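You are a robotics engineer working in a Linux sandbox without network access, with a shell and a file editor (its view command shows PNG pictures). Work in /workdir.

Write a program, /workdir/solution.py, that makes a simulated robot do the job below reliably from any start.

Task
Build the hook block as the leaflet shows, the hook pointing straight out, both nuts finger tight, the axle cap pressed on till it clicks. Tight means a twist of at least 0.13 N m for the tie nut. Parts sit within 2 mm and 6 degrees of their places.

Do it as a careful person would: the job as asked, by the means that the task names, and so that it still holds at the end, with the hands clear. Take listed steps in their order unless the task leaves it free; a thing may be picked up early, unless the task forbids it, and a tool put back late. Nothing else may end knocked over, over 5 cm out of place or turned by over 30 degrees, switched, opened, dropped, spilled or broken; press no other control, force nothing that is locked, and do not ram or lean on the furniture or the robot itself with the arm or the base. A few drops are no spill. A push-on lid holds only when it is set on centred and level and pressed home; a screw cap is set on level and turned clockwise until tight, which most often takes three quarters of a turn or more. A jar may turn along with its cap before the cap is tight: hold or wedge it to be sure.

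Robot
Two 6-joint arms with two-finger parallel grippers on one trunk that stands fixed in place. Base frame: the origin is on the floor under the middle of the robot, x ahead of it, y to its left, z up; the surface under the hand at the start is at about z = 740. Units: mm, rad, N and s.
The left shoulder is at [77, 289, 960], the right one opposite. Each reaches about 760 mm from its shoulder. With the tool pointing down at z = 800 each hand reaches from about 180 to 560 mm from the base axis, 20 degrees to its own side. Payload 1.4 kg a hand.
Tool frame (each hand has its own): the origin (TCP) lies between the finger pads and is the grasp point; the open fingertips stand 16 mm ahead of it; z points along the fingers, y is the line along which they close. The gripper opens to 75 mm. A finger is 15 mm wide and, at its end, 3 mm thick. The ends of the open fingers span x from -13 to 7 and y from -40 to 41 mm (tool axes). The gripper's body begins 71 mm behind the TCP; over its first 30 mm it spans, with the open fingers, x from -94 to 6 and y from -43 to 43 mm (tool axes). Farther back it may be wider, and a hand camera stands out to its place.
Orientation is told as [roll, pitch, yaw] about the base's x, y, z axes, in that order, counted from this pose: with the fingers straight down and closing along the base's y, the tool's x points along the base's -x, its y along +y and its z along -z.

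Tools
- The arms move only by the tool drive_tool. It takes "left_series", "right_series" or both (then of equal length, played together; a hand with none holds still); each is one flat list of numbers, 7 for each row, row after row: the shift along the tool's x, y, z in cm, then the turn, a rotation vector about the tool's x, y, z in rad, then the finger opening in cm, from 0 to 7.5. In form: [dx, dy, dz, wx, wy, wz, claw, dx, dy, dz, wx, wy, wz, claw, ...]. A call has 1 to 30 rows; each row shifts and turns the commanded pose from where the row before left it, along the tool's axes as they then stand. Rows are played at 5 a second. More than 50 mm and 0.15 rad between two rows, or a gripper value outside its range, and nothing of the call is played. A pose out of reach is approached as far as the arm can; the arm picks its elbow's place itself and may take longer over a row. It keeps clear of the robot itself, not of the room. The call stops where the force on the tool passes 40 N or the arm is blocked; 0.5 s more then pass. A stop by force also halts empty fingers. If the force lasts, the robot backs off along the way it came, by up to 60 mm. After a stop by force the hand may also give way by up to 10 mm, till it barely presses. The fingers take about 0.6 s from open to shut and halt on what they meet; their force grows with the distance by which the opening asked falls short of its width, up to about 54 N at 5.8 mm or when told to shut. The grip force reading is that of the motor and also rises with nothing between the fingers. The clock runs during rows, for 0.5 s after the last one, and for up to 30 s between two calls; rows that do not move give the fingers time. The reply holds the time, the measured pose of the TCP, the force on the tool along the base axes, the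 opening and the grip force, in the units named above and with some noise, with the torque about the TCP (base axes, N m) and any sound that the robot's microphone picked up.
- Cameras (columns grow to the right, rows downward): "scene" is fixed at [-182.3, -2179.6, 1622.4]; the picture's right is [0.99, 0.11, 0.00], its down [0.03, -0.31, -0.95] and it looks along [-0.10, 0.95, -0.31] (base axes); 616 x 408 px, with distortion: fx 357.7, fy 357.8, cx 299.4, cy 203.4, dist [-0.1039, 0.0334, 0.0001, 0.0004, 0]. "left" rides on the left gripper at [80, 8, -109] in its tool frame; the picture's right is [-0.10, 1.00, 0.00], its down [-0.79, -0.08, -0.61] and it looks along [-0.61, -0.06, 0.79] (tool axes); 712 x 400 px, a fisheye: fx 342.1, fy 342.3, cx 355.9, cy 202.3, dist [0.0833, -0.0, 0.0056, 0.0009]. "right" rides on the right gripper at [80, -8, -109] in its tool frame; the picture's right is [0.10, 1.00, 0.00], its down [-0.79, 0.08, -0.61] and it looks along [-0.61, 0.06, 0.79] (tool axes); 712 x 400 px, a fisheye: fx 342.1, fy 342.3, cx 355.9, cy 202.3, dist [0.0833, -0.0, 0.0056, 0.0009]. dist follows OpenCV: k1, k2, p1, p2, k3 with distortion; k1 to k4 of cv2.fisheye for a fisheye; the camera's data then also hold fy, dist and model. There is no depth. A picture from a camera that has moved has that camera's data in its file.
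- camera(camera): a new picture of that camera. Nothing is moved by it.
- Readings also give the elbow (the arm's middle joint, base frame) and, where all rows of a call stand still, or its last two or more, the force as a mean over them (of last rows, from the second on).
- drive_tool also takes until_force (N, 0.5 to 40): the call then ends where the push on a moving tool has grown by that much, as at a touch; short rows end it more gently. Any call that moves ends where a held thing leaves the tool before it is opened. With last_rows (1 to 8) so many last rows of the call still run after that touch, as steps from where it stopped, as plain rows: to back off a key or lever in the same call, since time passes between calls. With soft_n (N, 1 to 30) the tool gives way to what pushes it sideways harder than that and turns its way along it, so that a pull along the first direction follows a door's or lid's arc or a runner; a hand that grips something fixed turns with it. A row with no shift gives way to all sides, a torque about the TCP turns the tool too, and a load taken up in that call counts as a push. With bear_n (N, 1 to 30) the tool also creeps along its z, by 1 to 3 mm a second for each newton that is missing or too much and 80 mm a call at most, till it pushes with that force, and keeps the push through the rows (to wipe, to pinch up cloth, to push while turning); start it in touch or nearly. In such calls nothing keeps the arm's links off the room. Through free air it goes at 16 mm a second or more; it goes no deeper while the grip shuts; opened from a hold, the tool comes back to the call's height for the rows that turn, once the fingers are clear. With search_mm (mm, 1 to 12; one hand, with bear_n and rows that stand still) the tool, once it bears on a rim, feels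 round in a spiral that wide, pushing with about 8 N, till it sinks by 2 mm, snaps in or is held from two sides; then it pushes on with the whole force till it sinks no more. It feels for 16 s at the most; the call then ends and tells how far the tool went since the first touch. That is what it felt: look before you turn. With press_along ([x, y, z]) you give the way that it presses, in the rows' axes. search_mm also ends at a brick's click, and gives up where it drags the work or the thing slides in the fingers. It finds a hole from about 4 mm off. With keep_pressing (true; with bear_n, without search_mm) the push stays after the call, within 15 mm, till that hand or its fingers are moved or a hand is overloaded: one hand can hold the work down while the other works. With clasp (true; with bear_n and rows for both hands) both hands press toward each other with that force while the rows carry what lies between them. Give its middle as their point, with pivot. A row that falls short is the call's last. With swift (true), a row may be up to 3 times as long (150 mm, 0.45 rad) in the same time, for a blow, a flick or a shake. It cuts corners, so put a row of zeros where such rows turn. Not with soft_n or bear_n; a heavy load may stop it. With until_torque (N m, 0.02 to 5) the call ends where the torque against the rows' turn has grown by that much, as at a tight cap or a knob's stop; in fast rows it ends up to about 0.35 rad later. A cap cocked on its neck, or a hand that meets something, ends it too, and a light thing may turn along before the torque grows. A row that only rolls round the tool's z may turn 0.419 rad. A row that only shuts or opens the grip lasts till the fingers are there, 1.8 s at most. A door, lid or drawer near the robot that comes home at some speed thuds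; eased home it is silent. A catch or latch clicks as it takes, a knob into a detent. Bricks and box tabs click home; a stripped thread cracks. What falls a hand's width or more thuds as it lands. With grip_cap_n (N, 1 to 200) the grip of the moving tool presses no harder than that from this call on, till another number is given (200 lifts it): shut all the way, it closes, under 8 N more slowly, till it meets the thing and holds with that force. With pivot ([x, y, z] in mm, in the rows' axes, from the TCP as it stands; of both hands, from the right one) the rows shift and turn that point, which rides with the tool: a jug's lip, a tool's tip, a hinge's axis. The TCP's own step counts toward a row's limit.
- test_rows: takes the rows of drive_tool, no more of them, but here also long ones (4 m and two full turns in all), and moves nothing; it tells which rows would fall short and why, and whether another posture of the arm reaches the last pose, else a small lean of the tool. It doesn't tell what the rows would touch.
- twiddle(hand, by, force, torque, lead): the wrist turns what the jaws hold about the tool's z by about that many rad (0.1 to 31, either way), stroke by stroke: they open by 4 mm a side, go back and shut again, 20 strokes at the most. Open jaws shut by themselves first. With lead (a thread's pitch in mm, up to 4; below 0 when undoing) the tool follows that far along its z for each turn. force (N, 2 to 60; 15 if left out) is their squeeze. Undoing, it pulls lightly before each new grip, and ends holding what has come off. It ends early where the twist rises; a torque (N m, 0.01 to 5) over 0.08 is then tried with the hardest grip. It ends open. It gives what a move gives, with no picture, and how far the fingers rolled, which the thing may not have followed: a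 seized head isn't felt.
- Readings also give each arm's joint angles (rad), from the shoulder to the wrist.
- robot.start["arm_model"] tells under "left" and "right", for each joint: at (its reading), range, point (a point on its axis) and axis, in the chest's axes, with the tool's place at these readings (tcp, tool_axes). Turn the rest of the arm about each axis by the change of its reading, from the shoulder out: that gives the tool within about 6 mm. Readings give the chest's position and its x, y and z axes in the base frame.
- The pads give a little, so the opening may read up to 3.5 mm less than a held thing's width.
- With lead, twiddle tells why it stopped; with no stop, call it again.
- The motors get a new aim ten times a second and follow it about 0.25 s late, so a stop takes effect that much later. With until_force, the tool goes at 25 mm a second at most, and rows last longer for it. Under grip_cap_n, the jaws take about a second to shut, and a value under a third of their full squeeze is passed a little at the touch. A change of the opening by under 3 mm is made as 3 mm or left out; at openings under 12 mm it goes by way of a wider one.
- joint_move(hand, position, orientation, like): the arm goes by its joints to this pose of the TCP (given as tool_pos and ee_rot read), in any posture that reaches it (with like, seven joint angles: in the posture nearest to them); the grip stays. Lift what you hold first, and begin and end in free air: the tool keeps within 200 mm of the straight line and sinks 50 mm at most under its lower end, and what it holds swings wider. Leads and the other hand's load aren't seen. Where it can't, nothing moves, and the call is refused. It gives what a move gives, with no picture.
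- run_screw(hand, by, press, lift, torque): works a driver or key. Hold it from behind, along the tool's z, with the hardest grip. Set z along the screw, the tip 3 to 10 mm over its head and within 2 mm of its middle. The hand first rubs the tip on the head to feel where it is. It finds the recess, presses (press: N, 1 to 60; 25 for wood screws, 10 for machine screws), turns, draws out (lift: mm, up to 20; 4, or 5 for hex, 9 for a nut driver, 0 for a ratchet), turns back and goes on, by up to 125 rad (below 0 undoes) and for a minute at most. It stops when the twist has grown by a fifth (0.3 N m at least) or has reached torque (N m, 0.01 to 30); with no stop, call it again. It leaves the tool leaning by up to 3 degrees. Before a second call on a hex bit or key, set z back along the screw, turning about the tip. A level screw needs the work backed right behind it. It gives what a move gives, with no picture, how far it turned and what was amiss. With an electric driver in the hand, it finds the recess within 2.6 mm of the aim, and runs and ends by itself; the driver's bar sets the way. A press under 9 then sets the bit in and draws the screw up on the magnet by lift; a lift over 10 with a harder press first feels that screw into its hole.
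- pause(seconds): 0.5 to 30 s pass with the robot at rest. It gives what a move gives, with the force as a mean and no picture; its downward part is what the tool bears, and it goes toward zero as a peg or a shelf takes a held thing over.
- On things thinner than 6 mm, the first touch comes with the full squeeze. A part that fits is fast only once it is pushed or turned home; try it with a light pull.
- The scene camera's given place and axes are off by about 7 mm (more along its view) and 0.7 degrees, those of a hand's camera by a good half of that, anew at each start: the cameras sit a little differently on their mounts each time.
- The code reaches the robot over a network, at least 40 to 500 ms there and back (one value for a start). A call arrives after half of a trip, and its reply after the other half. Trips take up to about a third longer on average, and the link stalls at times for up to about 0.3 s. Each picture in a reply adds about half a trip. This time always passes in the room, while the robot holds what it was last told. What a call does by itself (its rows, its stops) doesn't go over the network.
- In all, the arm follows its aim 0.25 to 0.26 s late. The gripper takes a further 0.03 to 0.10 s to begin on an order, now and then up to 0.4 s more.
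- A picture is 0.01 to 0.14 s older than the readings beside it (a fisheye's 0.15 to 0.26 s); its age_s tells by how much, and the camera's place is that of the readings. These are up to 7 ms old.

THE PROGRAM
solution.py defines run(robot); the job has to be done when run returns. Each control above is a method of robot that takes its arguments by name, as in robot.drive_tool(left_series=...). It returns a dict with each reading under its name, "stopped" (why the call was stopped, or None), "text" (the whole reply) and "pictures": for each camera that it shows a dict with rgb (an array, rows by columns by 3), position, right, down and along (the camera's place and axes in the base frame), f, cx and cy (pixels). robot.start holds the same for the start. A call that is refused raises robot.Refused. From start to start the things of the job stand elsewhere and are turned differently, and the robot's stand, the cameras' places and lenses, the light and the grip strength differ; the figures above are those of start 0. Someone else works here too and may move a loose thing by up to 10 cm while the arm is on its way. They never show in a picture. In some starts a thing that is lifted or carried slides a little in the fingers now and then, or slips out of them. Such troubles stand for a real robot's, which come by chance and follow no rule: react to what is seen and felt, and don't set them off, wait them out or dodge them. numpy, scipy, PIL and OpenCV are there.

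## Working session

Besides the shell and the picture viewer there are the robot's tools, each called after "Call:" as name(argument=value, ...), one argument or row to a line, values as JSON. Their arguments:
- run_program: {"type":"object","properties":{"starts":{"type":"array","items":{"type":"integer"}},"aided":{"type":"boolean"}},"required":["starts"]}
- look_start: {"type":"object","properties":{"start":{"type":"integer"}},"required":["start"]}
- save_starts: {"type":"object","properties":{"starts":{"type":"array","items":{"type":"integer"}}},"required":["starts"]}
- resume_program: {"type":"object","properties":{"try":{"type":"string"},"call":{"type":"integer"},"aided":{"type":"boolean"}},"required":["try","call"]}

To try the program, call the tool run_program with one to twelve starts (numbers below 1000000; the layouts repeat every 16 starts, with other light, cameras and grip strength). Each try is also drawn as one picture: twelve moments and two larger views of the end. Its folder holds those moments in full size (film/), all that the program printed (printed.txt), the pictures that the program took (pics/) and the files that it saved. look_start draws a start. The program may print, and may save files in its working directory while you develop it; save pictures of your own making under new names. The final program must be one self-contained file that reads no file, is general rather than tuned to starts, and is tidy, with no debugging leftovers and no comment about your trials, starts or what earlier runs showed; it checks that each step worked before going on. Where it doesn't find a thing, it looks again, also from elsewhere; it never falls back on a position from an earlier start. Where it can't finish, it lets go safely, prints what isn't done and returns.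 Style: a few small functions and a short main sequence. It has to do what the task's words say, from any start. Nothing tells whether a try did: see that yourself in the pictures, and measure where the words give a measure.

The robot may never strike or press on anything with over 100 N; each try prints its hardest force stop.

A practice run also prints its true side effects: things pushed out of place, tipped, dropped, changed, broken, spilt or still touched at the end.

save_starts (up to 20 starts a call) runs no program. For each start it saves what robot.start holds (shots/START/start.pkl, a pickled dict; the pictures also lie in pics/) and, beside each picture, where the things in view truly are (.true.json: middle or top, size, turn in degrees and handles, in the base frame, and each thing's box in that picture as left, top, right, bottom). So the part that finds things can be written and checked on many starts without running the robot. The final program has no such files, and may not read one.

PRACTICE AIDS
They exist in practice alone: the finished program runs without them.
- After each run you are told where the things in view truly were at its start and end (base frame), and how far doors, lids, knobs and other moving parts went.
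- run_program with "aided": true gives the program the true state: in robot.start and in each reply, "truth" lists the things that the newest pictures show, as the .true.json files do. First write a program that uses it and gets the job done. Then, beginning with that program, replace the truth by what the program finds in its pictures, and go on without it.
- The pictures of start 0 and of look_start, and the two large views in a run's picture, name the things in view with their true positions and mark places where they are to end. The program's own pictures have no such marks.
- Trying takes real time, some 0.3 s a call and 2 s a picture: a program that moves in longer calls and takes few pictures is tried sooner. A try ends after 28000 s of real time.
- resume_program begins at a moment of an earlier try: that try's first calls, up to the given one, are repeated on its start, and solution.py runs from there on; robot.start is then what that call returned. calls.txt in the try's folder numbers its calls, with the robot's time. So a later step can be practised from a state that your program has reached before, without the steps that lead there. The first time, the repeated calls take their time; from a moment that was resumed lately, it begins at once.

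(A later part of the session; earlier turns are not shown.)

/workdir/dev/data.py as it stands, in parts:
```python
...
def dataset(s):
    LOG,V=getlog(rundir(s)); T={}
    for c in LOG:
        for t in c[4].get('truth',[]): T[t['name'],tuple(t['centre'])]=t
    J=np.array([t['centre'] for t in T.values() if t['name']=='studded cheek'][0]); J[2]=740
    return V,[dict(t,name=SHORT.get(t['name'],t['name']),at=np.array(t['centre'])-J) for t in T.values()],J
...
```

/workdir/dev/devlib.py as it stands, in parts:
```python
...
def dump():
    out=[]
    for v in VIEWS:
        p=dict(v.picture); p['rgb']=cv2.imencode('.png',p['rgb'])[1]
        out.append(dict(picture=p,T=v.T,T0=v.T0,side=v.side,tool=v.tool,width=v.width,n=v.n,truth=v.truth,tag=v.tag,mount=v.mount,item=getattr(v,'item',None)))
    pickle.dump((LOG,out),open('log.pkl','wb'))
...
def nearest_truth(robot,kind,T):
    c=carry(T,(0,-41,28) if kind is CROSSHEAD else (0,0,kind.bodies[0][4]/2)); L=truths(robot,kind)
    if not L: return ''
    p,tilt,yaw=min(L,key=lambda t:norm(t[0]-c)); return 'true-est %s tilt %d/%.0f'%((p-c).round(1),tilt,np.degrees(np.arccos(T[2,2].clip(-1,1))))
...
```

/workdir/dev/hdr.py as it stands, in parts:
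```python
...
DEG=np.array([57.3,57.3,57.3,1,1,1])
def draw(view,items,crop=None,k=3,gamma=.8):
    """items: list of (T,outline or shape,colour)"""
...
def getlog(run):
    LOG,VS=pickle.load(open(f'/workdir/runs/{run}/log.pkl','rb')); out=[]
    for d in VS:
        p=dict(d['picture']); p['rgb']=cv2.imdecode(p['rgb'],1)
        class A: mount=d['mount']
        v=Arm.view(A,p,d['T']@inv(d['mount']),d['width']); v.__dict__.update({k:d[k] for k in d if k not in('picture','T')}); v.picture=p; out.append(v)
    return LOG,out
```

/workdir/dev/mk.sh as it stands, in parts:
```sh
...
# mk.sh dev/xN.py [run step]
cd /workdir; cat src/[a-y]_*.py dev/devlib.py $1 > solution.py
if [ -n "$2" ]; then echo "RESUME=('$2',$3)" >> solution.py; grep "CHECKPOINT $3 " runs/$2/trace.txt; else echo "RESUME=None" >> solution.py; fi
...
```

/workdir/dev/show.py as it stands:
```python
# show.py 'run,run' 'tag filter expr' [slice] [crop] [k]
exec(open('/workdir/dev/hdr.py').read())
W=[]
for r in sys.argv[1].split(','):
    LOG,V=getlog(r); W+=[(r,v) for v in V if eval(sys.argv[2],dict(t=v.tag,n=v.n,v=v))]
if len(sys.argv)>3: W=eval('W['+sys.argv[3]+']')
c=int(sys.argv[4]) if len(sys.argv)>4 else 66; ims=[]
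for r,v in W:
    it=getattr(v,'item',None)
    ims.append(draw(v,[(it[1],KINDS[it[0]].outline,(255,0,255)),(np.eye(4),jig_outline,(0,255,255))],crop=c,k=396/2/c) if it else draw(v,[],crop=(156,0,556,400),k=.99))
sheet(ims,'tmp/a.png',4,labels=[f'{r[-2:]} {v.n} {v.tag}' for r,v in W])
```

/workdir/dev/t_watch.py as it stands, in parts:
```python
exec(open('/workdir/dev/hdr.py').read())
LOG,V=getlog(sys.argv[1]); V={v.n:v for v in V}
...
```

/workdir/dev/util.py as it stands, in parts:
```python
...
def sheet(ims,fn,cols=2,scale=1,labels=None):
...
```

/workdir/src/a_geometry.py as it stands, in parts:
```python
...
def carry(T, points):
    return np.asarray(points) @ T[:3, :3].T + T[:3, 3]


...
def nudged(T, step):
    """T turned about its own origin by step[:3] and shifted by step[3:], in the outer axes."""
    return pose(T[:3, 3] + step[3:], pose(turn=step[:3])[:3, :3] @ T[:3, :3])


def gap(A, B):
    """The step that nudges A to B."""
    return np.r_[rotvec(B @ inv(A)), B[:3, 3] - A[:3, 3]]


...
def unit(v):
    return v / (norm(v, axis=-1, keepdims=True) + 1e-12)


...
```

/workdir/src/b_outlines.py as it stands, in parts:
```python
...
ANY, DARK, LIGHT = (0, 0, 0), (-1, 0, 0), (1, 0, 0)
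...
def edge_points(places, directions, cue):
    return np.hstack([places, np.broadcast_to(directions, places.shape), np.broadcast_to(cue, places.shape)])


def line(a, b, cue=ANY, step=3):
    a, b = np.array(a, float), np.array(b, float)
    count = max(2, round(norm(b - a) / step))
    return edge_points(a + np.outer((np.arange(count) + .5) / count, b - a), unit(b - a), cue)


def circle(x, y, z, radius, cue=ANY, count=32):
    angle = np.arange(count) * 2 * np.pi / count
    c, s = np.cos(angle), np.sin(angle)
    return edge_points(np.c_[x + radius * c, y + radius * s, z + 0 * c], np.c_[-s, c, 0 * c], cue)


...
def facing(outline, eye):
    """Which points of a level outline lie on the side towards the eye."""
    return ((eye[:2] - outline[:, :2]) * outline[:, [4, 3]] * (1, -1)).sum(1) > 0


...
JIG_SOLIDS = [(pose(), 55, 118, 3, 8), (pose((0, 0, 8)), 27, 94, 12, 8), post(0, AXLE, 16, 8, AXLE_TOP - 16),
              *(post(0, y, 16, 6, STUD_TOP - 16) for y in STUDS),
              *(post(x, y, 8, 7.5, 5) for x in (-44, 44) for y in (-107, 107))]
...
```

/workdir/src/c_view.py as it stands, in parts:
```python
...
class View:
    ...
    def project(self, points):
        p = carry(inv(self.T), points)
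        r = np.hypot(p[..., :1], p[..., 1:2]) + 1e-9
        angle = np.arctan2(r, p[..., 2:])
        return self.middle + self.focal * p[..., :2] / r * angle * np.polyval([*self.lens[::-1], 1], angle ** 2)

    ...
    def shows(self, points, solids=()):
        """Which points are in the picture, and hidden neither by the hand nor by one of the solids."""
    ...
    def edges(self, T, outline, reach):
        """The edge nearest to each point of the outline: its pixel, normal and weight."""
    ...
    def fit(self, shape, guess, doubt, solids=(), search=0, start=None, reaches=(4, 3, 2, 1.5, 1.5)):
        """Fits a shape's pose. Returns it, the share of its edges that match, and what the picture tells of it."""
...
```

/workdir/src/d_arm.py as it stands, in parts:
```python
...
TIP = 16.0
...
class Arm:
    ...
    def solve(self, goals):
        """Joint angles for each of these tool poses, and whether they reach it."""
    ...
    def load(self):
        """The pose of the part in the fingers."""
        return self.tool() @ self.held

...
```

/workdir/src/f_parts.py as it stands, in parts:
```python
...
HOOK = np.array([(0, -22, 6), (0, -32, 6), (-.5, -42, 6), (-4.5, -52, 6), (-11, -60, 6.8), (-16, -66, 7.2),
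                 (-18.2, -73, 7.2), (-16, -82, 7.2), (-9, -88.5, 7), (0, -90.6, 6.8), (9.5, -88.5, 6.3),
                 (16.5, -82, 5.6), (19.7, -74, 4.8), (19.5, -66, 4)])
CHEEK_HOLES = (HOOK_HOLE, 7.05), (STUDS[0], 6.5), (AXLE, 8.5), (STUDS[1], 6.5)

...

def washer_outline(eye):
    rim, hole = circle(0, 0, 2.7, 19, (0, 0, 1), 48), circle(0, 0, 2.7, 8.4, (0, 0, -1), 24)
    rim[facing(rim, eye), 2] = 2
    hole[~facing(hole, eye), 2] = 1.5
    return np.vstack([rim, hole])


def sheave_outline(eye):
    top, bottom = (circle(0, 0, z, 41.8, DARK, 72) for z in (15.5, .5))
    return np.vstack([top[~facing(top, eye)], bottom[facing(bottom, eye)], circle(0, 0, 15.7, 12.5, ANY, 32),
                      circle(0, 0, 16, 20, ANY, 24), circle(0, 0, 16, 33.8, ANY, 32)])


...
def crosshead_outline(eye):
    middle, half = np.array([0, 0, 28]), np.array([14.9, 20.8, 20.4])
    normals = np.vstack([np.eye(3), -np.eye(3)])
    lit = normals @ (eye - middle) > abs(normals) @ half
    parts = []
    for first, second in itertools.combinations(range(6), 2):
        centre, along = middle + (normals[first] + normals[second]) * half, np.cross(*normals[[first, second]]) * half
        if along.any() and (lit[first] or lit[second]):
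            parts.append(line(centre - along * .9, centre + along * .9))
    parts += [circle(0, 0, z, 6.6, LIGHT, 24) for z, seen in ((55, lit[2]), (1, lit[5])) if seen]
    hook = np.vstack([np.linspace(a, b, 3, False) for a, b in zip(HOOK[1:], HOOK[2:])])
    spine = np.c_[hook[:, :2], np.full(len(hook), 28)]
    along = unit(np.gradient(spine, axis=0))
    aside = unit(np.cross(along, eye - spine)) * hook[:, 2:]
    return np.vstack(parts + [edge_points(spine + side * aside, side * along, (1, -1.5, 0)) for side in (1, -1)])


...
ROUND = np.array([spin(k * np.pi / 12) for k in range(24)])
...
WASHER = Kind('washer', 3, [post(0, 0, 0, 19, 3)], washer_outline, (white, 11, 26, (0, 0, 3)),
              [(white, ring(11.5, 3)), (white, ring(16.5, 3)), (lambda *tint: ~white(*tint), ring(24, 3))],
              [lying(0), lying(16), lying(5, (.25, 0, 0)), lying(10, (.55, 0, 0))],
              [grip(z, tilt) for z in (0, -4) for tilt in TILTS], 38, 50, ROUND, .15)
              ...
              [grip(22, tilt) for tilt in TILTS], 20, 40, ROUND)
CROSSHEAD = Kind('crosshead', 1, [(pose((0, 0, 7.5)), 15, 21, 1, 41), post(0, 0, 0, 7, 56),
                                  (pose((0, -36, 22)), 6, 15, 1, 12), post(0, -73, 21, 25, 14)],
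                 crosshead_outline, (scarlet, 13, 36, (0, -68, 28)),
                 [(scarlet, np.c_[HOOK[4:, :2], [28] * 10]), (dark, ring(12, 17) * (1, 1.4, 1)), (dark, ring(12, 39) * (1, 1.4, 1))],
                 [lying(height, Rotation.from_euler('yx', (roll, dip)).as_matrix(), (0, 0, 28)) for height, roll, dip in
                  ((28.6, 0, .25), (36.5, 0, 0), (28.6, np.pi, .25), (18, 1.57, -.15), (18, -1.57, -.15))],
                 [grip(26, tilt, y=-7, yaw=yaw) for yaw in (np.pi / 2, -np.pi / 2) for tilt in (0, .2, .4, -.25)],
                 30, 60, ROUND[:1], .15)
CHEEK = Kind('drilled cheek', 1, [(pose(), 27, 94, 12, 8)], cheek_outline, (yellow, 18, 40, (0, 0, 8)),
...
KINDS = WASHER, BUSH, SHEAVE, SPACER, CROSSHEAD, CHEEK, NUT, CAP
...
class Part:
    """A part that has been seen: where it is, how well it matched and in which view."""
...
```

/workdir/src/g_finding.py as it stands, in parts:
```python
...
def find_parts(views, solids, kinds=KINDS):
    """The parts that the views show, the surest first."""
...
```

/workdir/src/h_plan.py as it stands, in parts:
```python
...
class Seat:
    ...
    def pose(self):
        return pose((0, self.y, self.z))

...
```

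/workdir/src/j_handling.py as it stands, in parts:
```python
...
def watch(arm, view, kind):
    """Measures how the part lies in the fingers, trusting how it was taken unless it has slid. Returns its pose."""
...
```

```bash
cd /workdir; cat > dev/shapefit.py <<'E'
exec(open('/workdir/dev/hdr.py').read()); exec(open('/workdir/dev/data.py').read())
from scipy.optimize import least_squares
def groups_for(kind,starts,maxd=300):
    fn=f'/workdir/tmp/groups_{kind.name.split()[-1]}.pkl'
    import os
    G=[]
    for s in starts:
        V,T,J=dataset(s)
        cache=f'/workdir/tmp/parts{s}_{kind.name.split()[-1]}.pkl'
        if not os.path.exists(cache):
            pickle.dump([p.T for p in find_parts(V,JIG_SOLIDS,[kind])[:kind.count]],open(cache,'wb'))
        for P in pickle.load(open(cache,'rb')):
            p=Part(kind,P); W=[v for v in V if norm(v.T[:3,3]-p.middle())<maxd and v.shows(p.middle()[None],JIG_SOLIDS)[0]]
            if len(W)>=2: G.append([P,W,s,[t for t in T if t['name']==kind.name.split()[-1]]])
    return G
def bundle(G,shape,p,sig,reaches=(3,2,1.5,1.5),prior=(.1,.1,.1,5,5,5)):
    p=np.array(p,float); p0=p.copy(); n=len(p)
    for g in G: g.append(np.zeros((len(g[1]),2))) if len(g)<5 else None
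    for reach in reaches:
        H=np.diag(1/np.square(sig)); b=H@(p-p0); keep=[]
        for g in G:
            T,W=g[:2]; m=6+2*len(W); A=np.zeros((n+m,n+m)); r=np.zeros(n+m)
            A[n:n+6,n:n+6]=np.diag(1/np.square(prior)); A[n+6:,n+6:]=np.eye(m-6)/.7**2; r[n+6:]=g[4].ravel()/.7**2
            for k,v in enumerate(W):
                eye=carry(inv(T),v.T[:3,3]); o=shape(eye,p); ok=v.shows(carry(T,o[:,:3]),JIG_SOLIDS)
                if ok.sum()<10: continue
                mid=v.middle.copy(); v.middle=mid+g[4][k]
                found,inw,w=v.edges(T,o[ok],reach)
                f=lambda T,p:((v.project(carry(T,shape(eye,p)[ok,:3]))-found)*inw).sum(1)
                m0=f(T,p); J=np.zeros((len(m0),n+m))
                for j in range(n):
                    try: J[:,j]=(f(T,p+np.eye(n)[j]*1e-4)-m0)*1e4
                    except Exception: pass
                for j in range(6): J[:,n+j]=(f(nudged(T,np.eye(6)[j]*1e-4),p)-m0)*1e4
                J[:,n+6+2*k:n+8+2*k]=inw; v.middle=mid
                ww=w/(1+(3*m0/reach)**2)/reach**2; A+=J.T*ww@J; r+=J.T@(ww*m0)
            C=inv(A[n:,n:]); H+=A[:n,:n]-A[:n,n:]@C@A[n:,:n]; b+=r[:n]-A[:n,n:]@C@r[n:]; keep.append((C,A[n:,:n],r[n:]))
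        d=-np.linalg.solve(H,b); p+=d
        for g,(C,B,r) in zip(G,keep):
            s=-C@(r+B@d); g[0]=nudged(g[0],s[:6]); g[4]=g[4]+s[6:].reshape(-1,2)
        print(reach,p.round(2))
    print('sd',np.sqrt(np.diag(inv(H))).round(2)); return p
E
cat > dev/t_cross.py <<'E'
exec(open('/workdir/dev/shapefit.py').read())
G=groups_for(CROSSHEAD,range(1,17))
LOG,V=getlog('019_start6'); W=[v for v in V if v.n in(345,347)]; G.append([W[0].item[1],W,0,[]])
print([(g[2],len(g[1])) for g in G])
def shape(eye,p):
    middle, half = np.array([0, 0, 28]), p[:3]; h0=np.array([15.5,21.5,20.4])
    normals = np.vstack([np.eye(3), -np.eye(3)])
    lit = normals @ (eye - middle) > abs(normals) @ h0
    parts = []
    for first, second in itertools.combinations(range(6), 2):
        centre, along = middle + (normals[first] + normals[second]) * half, np.cross(*normals[[first, second]]) * h0
        if along.any() and (lit[first] or lit[second]):
            parts.append(line(centre - along * .85, centre + along * .85))
    parts += [circle(0, p[5], z, p[3], LIGHT, 24) for z, seen in ((28+p[4], lit[2]), (28-p[4], lit[5])) if seen]
    return np.vstack(parts)
p=bundle(G,shape,[15.5,21.5,20.4,6.6,27,0],[2,2,2,1,2,2],(4,3,3,2,2,1.5,1.5,1.5))
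for g in G:
    if g[3]: print(g[2],carry(inv(g[0]),g[3][0]['at']).round(1),g[3][0]['tilt'],np.degrees(np.arccos(g[0][2,2])).round(1),carry(g[0],(0,0,28))[2].round(1))
ims=[]
for g in G:
    v=max(g[1],key=lambda v:abs(unit(carry(inv(g[0]),v.T[:3,3])-(0,-60,28))[2])*v.shows(carry(g[0],np.c_[HOOK[:,:2],[28]*14])).all()); 
    a,b=np.meshgrid(np.arange(-115,35,.25),np.arange(-40,40,.25))
    P=carry(g[0],np.stack([b,a,0*a+28],-1)); im=cv2.remap(v.rgb,*v.project(P).astype('f4').transpose(2,0,1),cv2.INTER_CUBIC).clip(0,255).astype('u1')
    im[::40,::4]=0; im[::4,20::40]=0; im[160,:]=(0,0,255); im[:,460]=(0,0,255); ims.append((abs(unit(carry(inv(g[0]),v.T[:3,3])-(0,-60,28))[2]),im))
sheet([i for _,i in sorted(ims,key=lambda t:-t[0])[:6]],'tmp/a.png',2)
pickle.dump([(g[0],g[2],g[4]) for g in G],open('tmp/crossposes.pkl','wb'))
E
time python3 dev/t_cross.py
```

```text
[(4, 2), (6, 2), (0, 2)]
4 [15.48 21.18 20.51  6.81 27.02 -0.02]
3 [15.54 21.18 20.49  6.94 27.04 -0.11]
3 [15.6  21.22 20.49  7.01 27.02 -0.13]
2 [15.63 21.24 20.56  7.05 27.08 -0.15]
2 [15.66 21.25 20.63  7.07 27.13 -0.14]
1.5 [15.68 21.26 20.72  7.09 27.21 -0.14]
1.5 [15.7  21.28 20.78  7.1  27.27 -0.13]
1.5 [15.72 21.29 20.83  7.11 27.32 -0.12]
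sd [0.18 0.28 0.33 0.15 0.7  0.45]
4 [  3.5 -47.4  25.8] 90 90.2 14.2
6 [ -1.8 -39.5  29.1] 14 14.2 27.5
real	0m26.211s
user	0m26.004s
sys	0m0.627s
```

View /workdir/tmp/a.png

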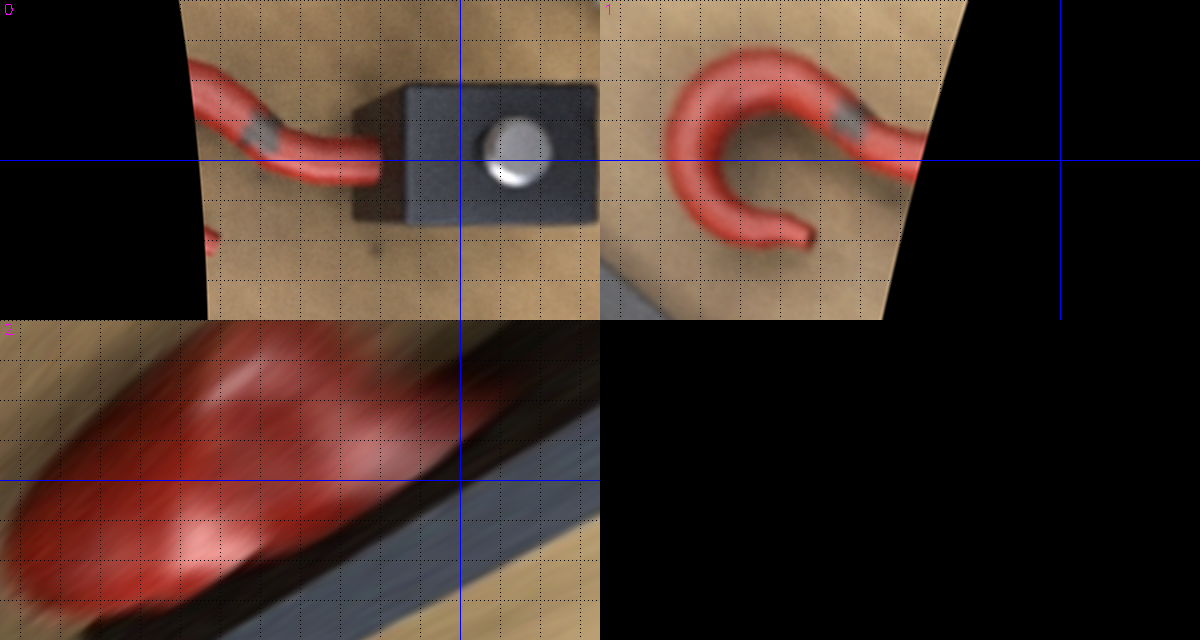

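```bash
cd /workdir; cat > dev/t_cross.py <<'E'
exec(open('/workdir/dev/shapefit.py').read())
G=groups_for(CROSSHEAD,[s for s in range(1,17) if s!=4],430)
LOG,V=getlog('019_start6'); W=[v for v in V if v.n in(345,347)]; G.append([W[0].item[1],W,0,[]])
V6=[g for g in G if g[2]==6][0]; V6[1]+=W; G.pop()
print([(g[2],len(g[1])) for g in G])
H0=np.array([(0,-22,6),(0,-32,6),(-1.5,-42,6),(-7,-52,6),(-14,-60,6.5),(-19,-68,7),(-20.5,-76,7.2),(-17.5,-85,7.2),(-10,-91.5,7),(0,-93,6.8),(9.5,-90,6.3),(16,-83,5.6),(18,-74,4.5),(19.5,-64,3.3)])
N=unit(np.gradient(H0[:,:2],axis=0))[:,::-1]*(1,-1)
def hookof(p):
    H=H0.copy(); H[:,:2]+=N*p[6:20,None]; H[:,2]+=p[20:34]; return H
def shape(eye,p):
    middle, half = np.array([0, 0, 28]), p[:3]; h0=np.array([15.5,21.5,20.4])
    normals = np.vstack([np.eye(3), -np.eye(3)])
    lit = normals @ (eye - middle) > abs(normals) @ h0
    parts = []
    for first, second in itertools.combinations(range(6), 2):
        centre, along = middle + (normals[first] + normals[second]) * half, np.cross(*normals[[first, second]]) * h0
        if along.any() and (lit[first] or lit[second]):
            parts.append(line(centre - along * .85, centre + along * .85))
    parts += [circle(0, p[5], z, p[3], LIGHT, 24) for z, seen in ((28+p[4], lit[2]), (28-p[4], lit[5])) if seen]
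    H=hookof(p)
    hook = np.vstack([np.linspace(a, b, 3, False) for a, b in zip(H, H[1:])])[2:]
    spine = np.c_[hook[:, :2], np.full(len(hook), 28)]
    along = unit(np.gradient(spine, axis=0))
    aside = unit(np.cross(along, eye - spine)) * hook[:, 2:]
    return np.vstack(parts + [edge_points(spine + side * aside, side * along, (.3, -1.5, 0)) for side in (1, -1)])
p=bundle(G,shape,[16,22,21,7.2,27.7,0]+[0]*28,[2,2,2,1,1,.1]+[.1,.1]+[2]*12+[1]*14,(5,4,3,3,2,2,2,1.5,1.5,1.5))
print(hookof(p).round(1).tolist())
for g in G:
    if g[3]: print(g[2],carry(inv(g[0]),g[3][0]['at']).round(1),g[3][0]['tilt'],np.degrees(np.arccos(g[0][2,2])).round(1),carry(g[0],(0,0,28))[2].round(1))
ims=[draw(v,[(V6[0],lambda e:shape(e,p),(0,255,255))],crop=130,k=2.4) for v in W]+[draw(g[1][0],[(g[0],lambda e:shape(e,p),(0,255,255))],crop=65,k=4.8) for g in G[:2]]
sheet(ims,'tmp/a.png',2)
E
time python3 dev/t_cross.py | cut -c1-420 | tail -20
```

```text
  0.3 ]
1.5 [15.54 21.4  19.89  6.84 26.67 -0.03 -0.   -0.04 -0.14  0.9   0.74 -0.38 -1.93 -2.88 -3.01 -2.18 -1.63 -0.73  0.41 -1.41  0.02 -0.04 -0.03  0.23  0.18  0.06  0.13  0.07 -0.08 -0.16  0.01  0.28  0.32
  0.3 ]
1.5 [15.54 21.4  19.89  6.85 26.67 -0.03 -0.   -0.04 -0.15  0.91  0.74 -0.38 -1.93 -2.89 -3.01 -2.18 -1.63 -0.72  0.41 -1.41  0.02 -0.05 -0.03  0.23  0.19  0.07  0.13  0.08 -0.07 -0.16  0.01  0.29  0.32
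  0.3 ]
sd [0.04 0.05 0.07 0.06 0.11 0.07 0.1  0.09 0.17 0.16 0.17 0.2  0.2  0.19 0.17 0.16 0.17 0.19 0.2  0.29 0.61 0.15 0.13 0.12 0.11 0.12 0.12 0.12 0.12 0.11 0.11 0.12 0.12 0.22]
[[0.0, -22.0, 6.0], [0.0, -32.0, 6.0], [-1.4, -42.0, 6.0], [-7.7, -51.5, 6.2], [-14.6, -59.6, 6.7], [-18.6, -68.1, 7.1], [-18.6, -75.8, 7.3], [-15.1, -83.4, 7.3], [-8.7, -88.8, 6.9], [-0.2, -90.8, 6.6], [8.6, -88.6, 6.3], [15.4, -82.7, 5.9], [18.4, -74.1, 4.8], [18.1, -63.8, 3.6]]
1 [  0.4 -40.4  27.1] 0 1.3 37.9
2 [ -1.6 -39.8  28.5] 14 14.1 27.9
3 [ -2.  -41.7  26.4] 14 14.4 30.8
5 [ -2.3 -39.5  28.5] 20 19.6 28.3
6 [ -1.9 -39.2  28. ] 14 13.7 28.1
7 [ -2.5 -40.2  27.8] 14 14.0 28.7
8 [ -1.7 -40.2  28.3] 20 19.7 28.2
10 [ -1.7 -40.3  28. ] 0 0.7 36.6
11 [ -2.  -39.9  27.8] 14 13.8 28.5
12 [ -1.1 -40.9  29.4] 9 7.9 28.3
13 [ -0.7 -40.4  26.9] 14 14.7 30.2
14 [ -1.8 -39.6  28. ] 14 14.1 28.5
16 [ -2.3 -39.4  28.4] 14 14.1 27.9
real	0m32.560s
user	0m32.161s
sys	0m0.602s
```

View /workdir/tmp/a.png

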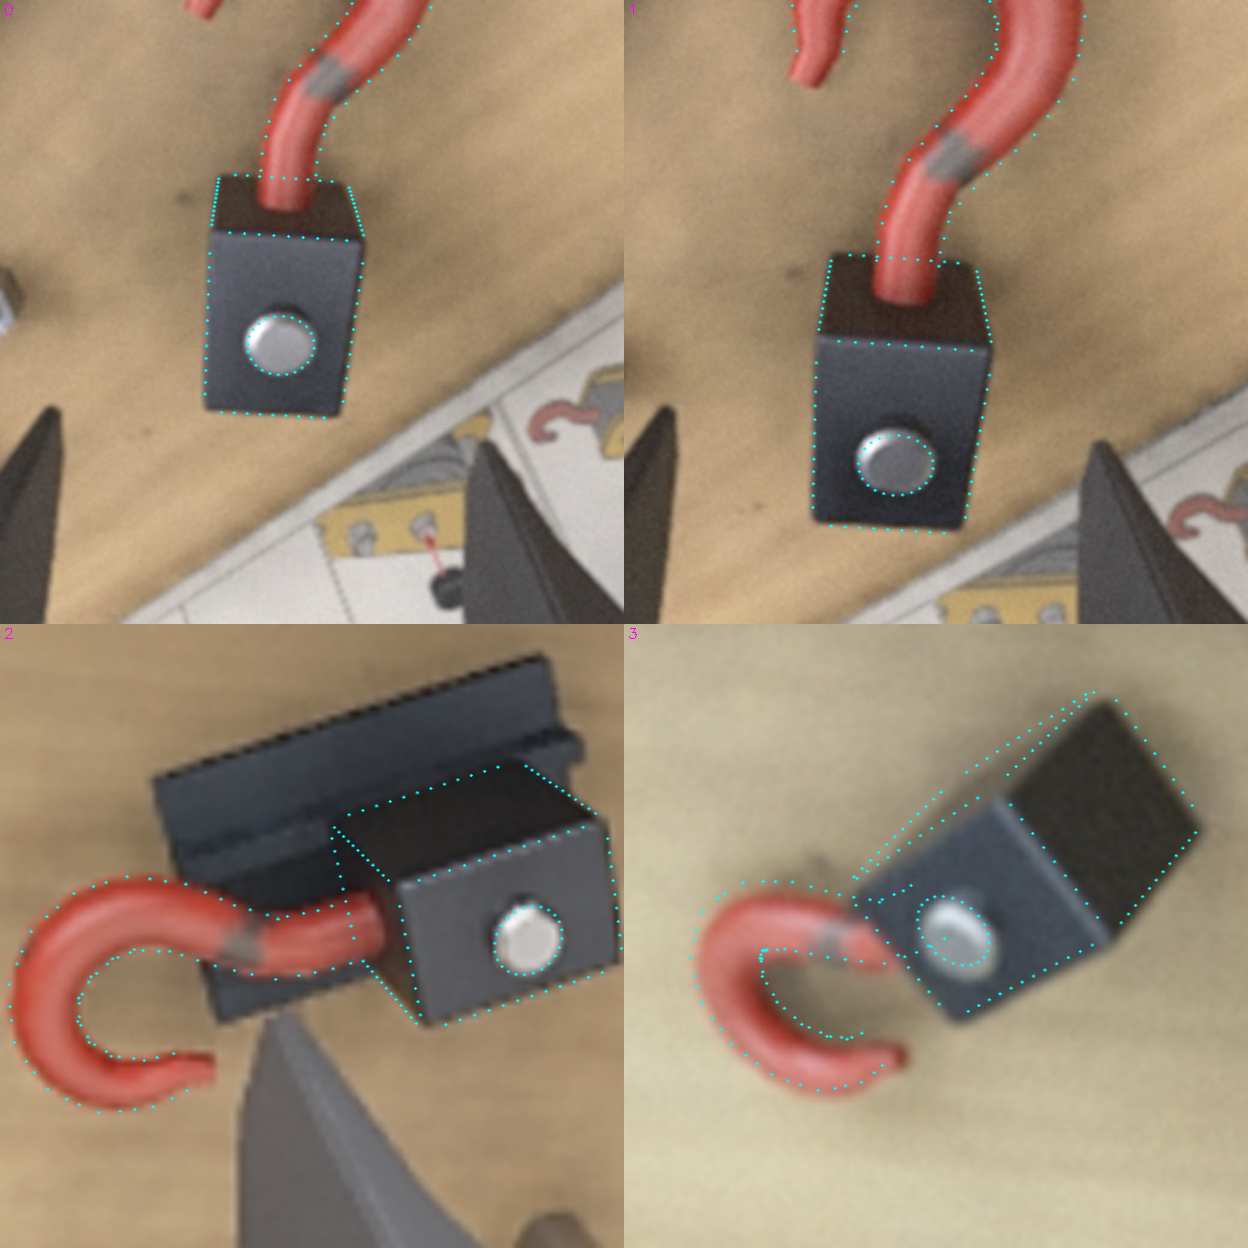

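```bash
cd /workdir; python3 - <<'E'
import re
s=open('src/f_parts.py').read()
a=s.index('HOOK = '); b=s.index('CHEEK_HOLES')
s=s[:a]+'''HOOK = np.array([(0, -25, 6), (0, -32, 6), (-1.4, -42, 6), (-7.7, -51.5, 6.2), (-14.6, -59.6, 6.7), (-18.6, -68.1, 7.1),
                 (-18.6, -75.8, 7.3), (-15.1, -83.4, 7.3), (-8.7, -88.8, 6.9), (-.2, -90.8, 6.6), (8.6, -88.6, 6.3),
                 (15.4, -82.7, 5.9), (18.4, -74.1, 4.8), (18.1, -63.8, 3.6)])
'''+s[b:]
s=s.replace('[14.9, 20.8, 20.4]','[15.55, 21.4, 19.9]').replace('circle(0, 0, z, 6.6, LIGHT, 24) for z, seen in ((55, lit[2]), (1, lit[5]))','circle(0, 0, z, 6.85, LIGHT, 24) for z, seen in ((54.7, lit[2]), (1.3, lit[5]))')
s=s.replace('zip(HOOK[1:], HOOK[2:])','zip(HOOK, HOOK[1:])').replace('(1, -1.5, 0)','(.3, -1.5, 0)')
s=s.replace('[(pose((0, 0, 7.5)), 15, 21, 1, 41)','[(pose((0, 0, 7.5)), 16, 22, 1, 41)').replace('30, 60, ROUND[:1], .15','32, 60, ROUND[:1], .15')
open('src/f_parts.py','w').write(s)
s=open('dev/devlib.py').read().replace('(0,-41,28)','(-1.8,-40,28)'); open('dev/devlib.py','w').write(s)
s=open('dev/t_det.py').read().replace('(0,-41,28)','(-1.8,-40,28)'); open('dev/t_det.py','w').write(s)
E
python3 dev/show.py 018_start0,018_start12 '"washer" in t and ("align" in t or "insert" in t) and (n in (64,89,58,63,69,84) and v.side and True or n in (156,161,166,171))' :16 80; grep -n -A22 "STEP 3" runs/018_start0/trace.txt | cut -c1-200 | tail -16
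```

```text
57-  watch #151 jig 0.75 [-1.  -0.4 -0.2] at [-4.3 25.8 95.5] lean [-1.8  1.8] held [ 5.8 -0.3 13.8] true-est [ 0.4 -1.9 -1. ] tilt 0/3
58-  watch #156 jig 0.72 [-0.2 -0.3 -0.5] at [-0.4 25.2 79.1] lean [ 1.2 -3.4] held [ 6.7 -0.3 13. ] true-est [ 1.4 -1.1 -1.6] tilt 3/4
59-  watch #160 jig 0.71 [-0.2 -0.4 -0.2] at [-0.1 23.5 78.8] lean [-0.2  1. ] held [ 6.4 -0.3 12.7] true-est [ 1.1 -1.5 -1.3] tilt 2/1
60-  shift[  0.    0.  -11.8] #161 tip [ 3.8 16.7 70.9] load [-0.2 22.7 71.3] F [-0.1, -1.2, 6.9] w 36.8  
61-  watch #166 jig 0.75 [ 0.9  1.  -0.1] at [ 1.1 25.3 77.7] lean [-0.2 -0. ] held [ 6.4 -0.3 12.7] true-est [ 0.9 -1.3 -1.2] tilt 26/0
62-  watch #171 jig 0.75 [-0.1 -0.2  0.2] at [-0.9 24.  78.2] lean [ 0.2 -0.1] held [ 6.4 -0.3 12.7] true-est [ 0.9 -1.  -1.7] tilt 26/0
63-  watch #176 jig 0.75 [-0.3 -0.1 -0.4] at [-0.7 23.9 76.6] lean [ 0.2 -0.1] held [ 6.4 -0.3 12.7] true-est [ 0.7 -1.9 -1.1] tilt 25/0
64-  watch #181 jig 0.73 [ 0.2 -0.   0.4] at [ 0.3 23.5 79.9] lean [-0.2  0.1] held [ 6.4 -0.3 12.7] true-est [ 0.7 -1.5 -1.4] tilt 25/0
65-  shift[  0.    0.  -12.9] #182 tip [ 4.8 17.2 70.1] load [ 0.8 23.2 70.7] F [3.5, -3.1, 8.2] w 36.8  
66-  press8 search #183 tip [ 5.7 17.  66.7] load [ 1.7 23.1 66.6] F [3.0, -3.4, 11.4] w 36.8  
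67-  shift[  0.    0.  -20.6] #184 tip [ 6.8 14.7 47.4] load [ 2.9 20.8 47.2] F [-0.4, -1.7, 8.9] w 36.8  
68-  jaws52.0 #185 tip [-5.8 31.3 36.1] load [-9.7 37.4 36.5] F [-2.6, 0.8, 2.5] w 51.8  
69-  shift[ 0  0 50] #186 tip [-7.2 33.7 79.8] load [-11.1  39.8  80.3] F [-0.9, -1.3, -1.8] w 51.8  
70-  perch 0.13 [ 0.2  0.1 24.4] true-est [ 17.  -23.   -0.5] tilt 180/0
71-CHECKPOINT 4 call 187
72-cpu 33.809050175
```

View /workdir/tmp/a.png

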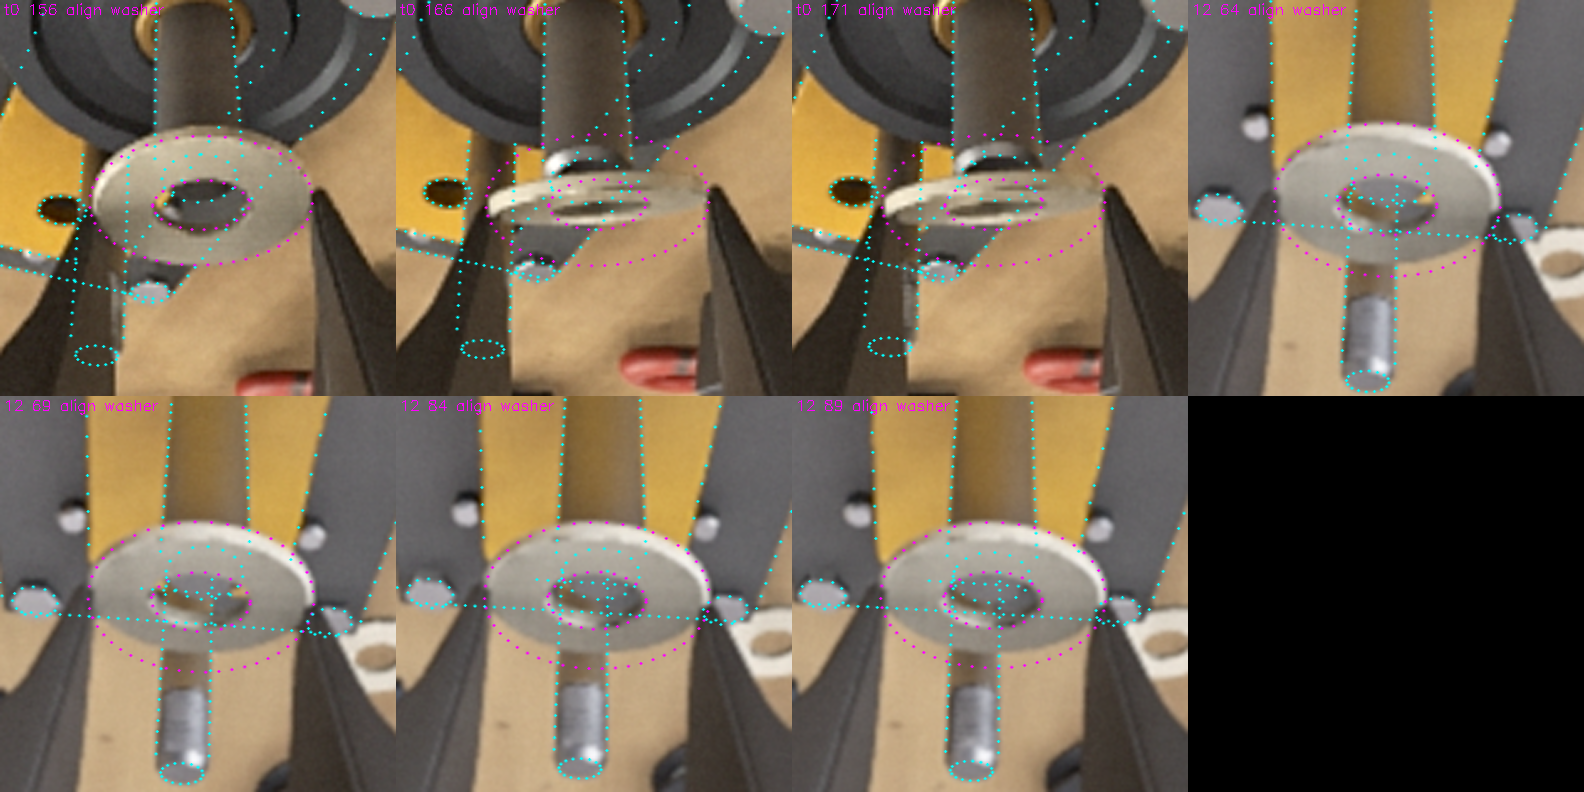

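```bash
cd /workdir; python3 - <<'E'
s=open('src/f_parts.py').read()
a=s.index('def washer_outline'); b=s.index('def sheave_outline')
s=s[:a]+'''def washer_outline(eye):
    """From afar a washer is told by its blue; close by, where the hand shades it, by any edge."""
    close = norm(eye) < 162
    rim, hole = circle(0, 0, 2.7, 19, (0, 0, not close), 48), circle(0, 0, 2.7, 8.4, (0, 0, close - 1), 24)
    rim[facing(rim, eye), 2] = .4 if close else 2
    hole[~facing(hole, eye), 2] = 1.5
    return np.vstack([rim, hole])


'''+s[b:]
open('src/f_parts.py','w').write(s)
E
cat > dev/t_watch.py <<'E'
exec(open('/workdir/dev/hdr.py').read())
from multiprocessing import Pool
def one(run):
    LOG,V=getlog(run); out=[]; ims=[]; J=None; A=None
    for v in V:
        for t in v.truth or []:
            if t['name']=='studded cheek': J=np.array([*t['centre'][:2],740.])
        if v.tag.startswith('locate'): A=None
        if v.item is None or v.tag.split()[0] not in('insert','align','set_down'): continue
        k=KINDS[v.item[0]]; tool=v.T@inv(v.mount)
        if not eval(sys.argv[2]): continue
        if A is None:
            class A: mount=v.mount; holds=lambda k:True
            A.held=A.taken=inv(tool)@v.item[1]
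        t=time.process_time(); T=watch(A,v,k)
        c=carry(T,(-1.8,-40,28) if k is CROSSHEAD else (0,0,k.bodies[0][4]/2))
        tr=[t for t in v.truth if norm(t['centre']-J-c)<9 and k.name.split()[-1] in t['name']]
        if tr:
            e=tr[0]['centre']-J-c; out.append((run,v.n,k.name,e,e@unit(c-v.T[:3,3]),min(tr[0]['tilt'],180-tr[0]['tilt']),np.degrees(np.arccos(T[2,2])),time.process_time()-t))
            if abs(out[-1][5]-out[-1][6])>3 or out[-1][5]>6: ims.append((f'{run} {v.n}',draw(v,[(T,k.outline,(255,0,255))],crop=80,k=2.4)))
    return out,ims
cv2.setNumThreads(1)
R=Pool(2).map(one,sys.argv[1].split(',')); O=[o for r in R for o in r[0]]; I=[i for r in R for i in r[1]][:12]
for run in sorted({o[0] for o in O}):
    print(run,' '.join('%s%d:%.1f,%d/%d'%(o[2][0],o[1],o[4],o[5],round(o[6])) for o in O if o[0]==run))
for k in {o[2] for o in O}:
    S=[o for o in O if o[2]==k]; print(k,len(S),'depth %.2f +- %.2f'%(np.mean([o[4] for o in S]),np.std([o[4] for o in S])),'lateral rms %.2f'%np.sqrt(np.mean([o[3][:2]@o[3][:2] for o in S])),'tilt err %.1f'%np.std([o[5]-o[6] for o in S]),'cpu %.2f'%np.mean([o[7] for o in S]))
if I: sheet([i for _,i in I],'tmp/a.png',4,labels=[l for l,_ in I])
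E
ls runs | tail -14 | tr '\n' ' '; RUNS=$(ls -d runs/01[678]* | xargs -n1 basename | paste -sd,); python3 dev/t_watch.py $RUNS "k is WASHER"
```

```text
013_start16 013_start9 014_start12 014_start13 015_start0 015_start10 015_start12 015_start6 016_start0 017_start0 018_start0 018_start12 018_start6 019_start6 multiprocessing.pool.RemoteTraceback: 
"""
Traceback (most recent call last):
  File "/workdir/dev/t_watch.py", line 4, in one
    LOG,V=getlog(run); out=[]; ims=[]; J=None; A=None
          ~~~~~~^^^^^
  File "<string>", line 23, in getlog
FileNotFoundError: [Errno 2] No such file or directory: '/workdir/runs/017_start0/log.pkl'
"""

The above exception was the direct cause of the following exception:

Traceback (most recent call last):
  File "/workdir/dev/t_watch.py", line 23, in <module>
    R=Pool(2).map(one,sys.argv[1].split(',')); O=[o for r in R for o in r[0]]; I=[i for r in R for i in r[1]][:12]
FileNotFoundError: [Errno 2] No such file or directory: '/workdir/runs/017_start0/log.pkl'
```

View /workdir/tmp/a.png

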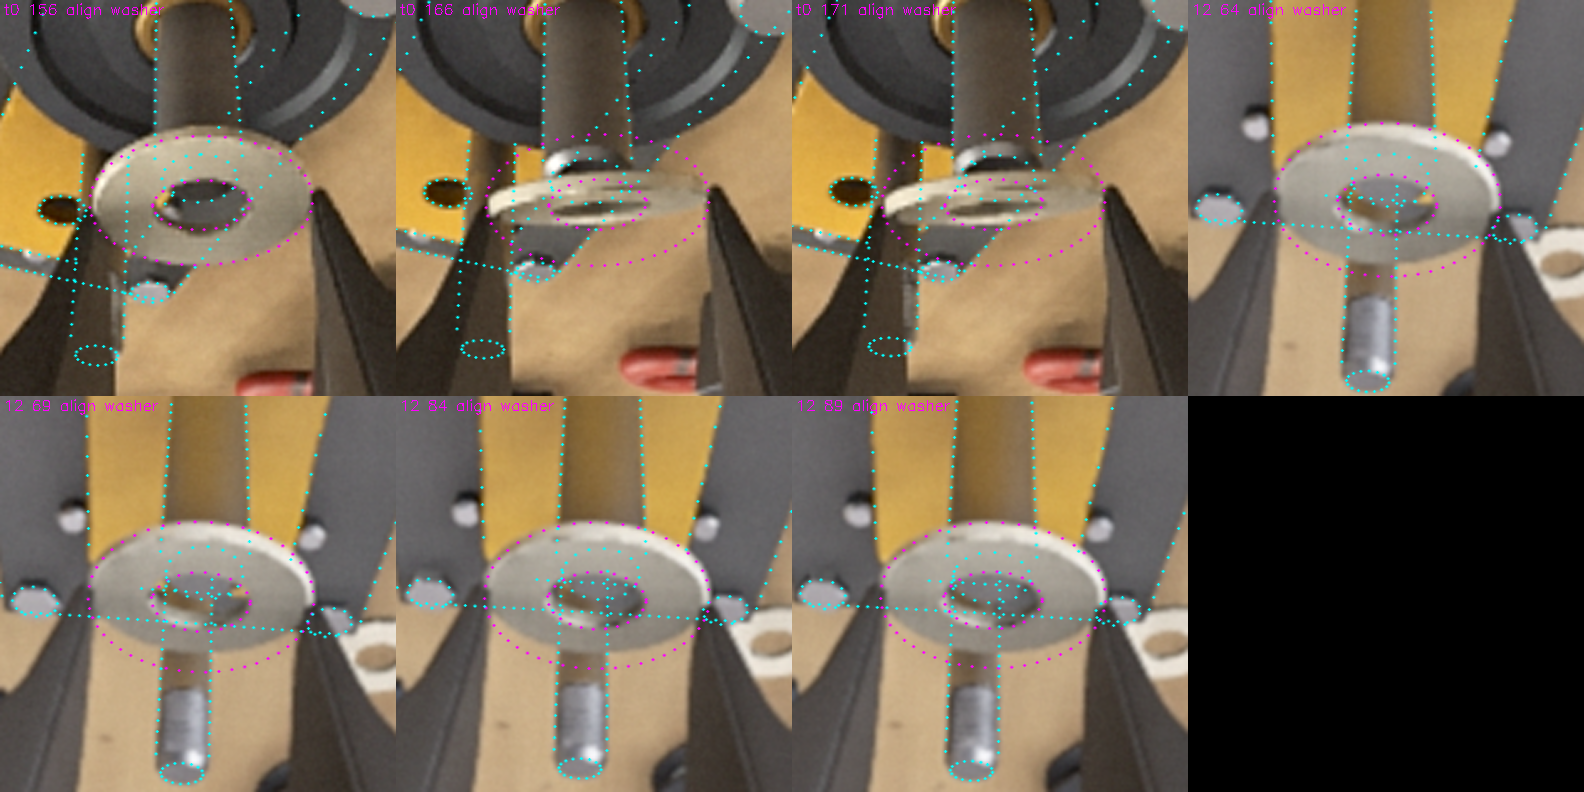

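```bash
cd /workdir; RUNS=$(ls runs/01[68]*/log.pkl | cut -d/ -f2 | paste -sd,); python3 dev/t_watch.py $RUNS "k is WASHER"
```

```text
016_start0 w58:-3.3,1/2 w62:-2.0,1/1 w64:-1.6,0/1 w66:-1.9,1/2 w216:1.1,0/0 w220:0.7,0/0 w222:0.0,1/0 w228:0.4,5/4 w230:0.4,5/5 w232:0.2,6/6 w234:0.7,3/2 w236:0.3,0/0 w238:0.5,0/1
018_start0 w51:-2.2,3/2 w56:0.1,0/1 w61:0.3,1/2 w66:-0.1,2/2 w151:2.1,0/0 w156:1.1,3/3 w160:0.9,2/2 w166:0.3,26/2 w171:0.4,26/1 w176:0.5,25/2 w181:0.6,25/1
018_start12 w51:0.4,2/3 w54:1.3,7/4 w59:1.9,7/4 w64:1.2,7/4 w69:1.8,10/4 w74:1.6,10/3 w79:1.9,9/3 w84:0.9,9/2 w89:0.9,8/2 w162:-0.8,1/0 w165:-0.5,1/1
018_start6 w52:-0.7,0/0 w57:-0.3,1/0 w143:-1.5,1/0 w148:-0.9,0/0 w153:-1.0,1/1 w158:-0.7,2/1 w261:-1.5,1/1 w264:0.2,0/0 w269:0.2,0/0 w274:0.1,1/1 w279:0.7,1/0 w282:0.2,1/1
washer 47 depth 0.11 +- 1.15 lateral rms 1.13 tilt err 6.9 cpu 0.04
```

```bash
cd /workdir; cat > dev/t.py <<'E'
exec(open('/workdir/dev/hdr.py').read())
ims=[]
for run,n in ('018_start0',166),('018_start12',69):
    LOG,V=getlog(run); v=[v for v in V if v.n==n][0]; kind=WASHER
    tool=v.T@inv(v.mount); taken=inv(tool)@v.item[1]
    axes = np.kron(np.eye(2), tool[:3, :3])
    loose=axes*np.square([.05, .1, .06, 4, .7, 4])@axes.T
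    for angle in np.linspace(-.6,.6,9):
        g=tool@pose((0, 0, TIP), (0, angle, 0)) @ pose((0, 0, -TIP))@taken
        T,e,_=v.fit(kind.outline,g,loose,search=12); print(n,'%.2f'%angle,'%.2f'%e,(gap(tool@taken,T)@axes*DEG).round(1),norm(carry(inv(g),v.T[:3,3])).round())
        if abs(angle)<.5 and angle!=0 and len(ims)%6<6: ims.append(draw(v,[(T,kind.outline,(255,0,255)),(g,kind.outline,(0,255,255))],crop=66,k=2))
sheet(ims,'tmp/a.png',6)
E
python3 dev/t.py
```

```text
166 -0.60 0.20 [ -0.1 -34.1   0.    1.6  -0.2   3.5] 150.0
166 -0.45 0.22 [ -0.3 -23.9   0.    1.2  -0.3   3.2] 149.0
166 -0.30 0.23 [ -0.5 -19.    0.2   2.4  -0.3   1.2] 148.0
166 -0.15 0.23 [-0.7 -9.8  0.3  2.6 -0.2 -0.6] 147.0
166 0.00 0.28 [-0.3 -2.1  0.2  0.9  0.   0.7] 146.0
166 0.15 0.28 [-0.5 10.2  0.4  0.2  0.1 -0.6] 146.0
166 0.30 0.43 [ 0.  19.8 -0.1  2.6 -0.1  0.2] 146.0
166 0.45 0.62 [ 0.3 26.  -0.3  0.8  0.3 -0.4] 145.0
166 0.60 0.51 [ 0.2 33.1 -0.2 -0.8 -0.  -1.9] 145.0
69 -0.60 0.24 [  0.  -33.6   0.   -5.2  -0.1   1. ] 148.0
69 -0.45 0.19 [ -0.  -23.6   0.   -4.1   0.    1.1] 147.0
69 -0.30 0.22 [  0.2 -18.2  -0.   -3.7  -0.1   0.9] 146.0
69 -0.15 0.27 [-0.2 -7.1  0.1 -2.9 -0.2 -0.1] 145.0
69 0.00 0.54 [ 0.1  4.6 -0.   0.1 -0.2 -0.1] 145.0
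69 0.15 0.70 [-0.5  9.6  0.3  0.7 -0.   1.1] 144.0
69 0.30 0.52 [-1.3 14.8  0.9  0.1 -0.2 -0.1] 144.0
69 0.45 0.43 [-0.5 24.9  0.4  2.6 -0.1  1.5] 144.0
69 0.60 0.27 [ 0.7 34.7 -0.7 -0.7 -0.1 -1.9] 143.0
```

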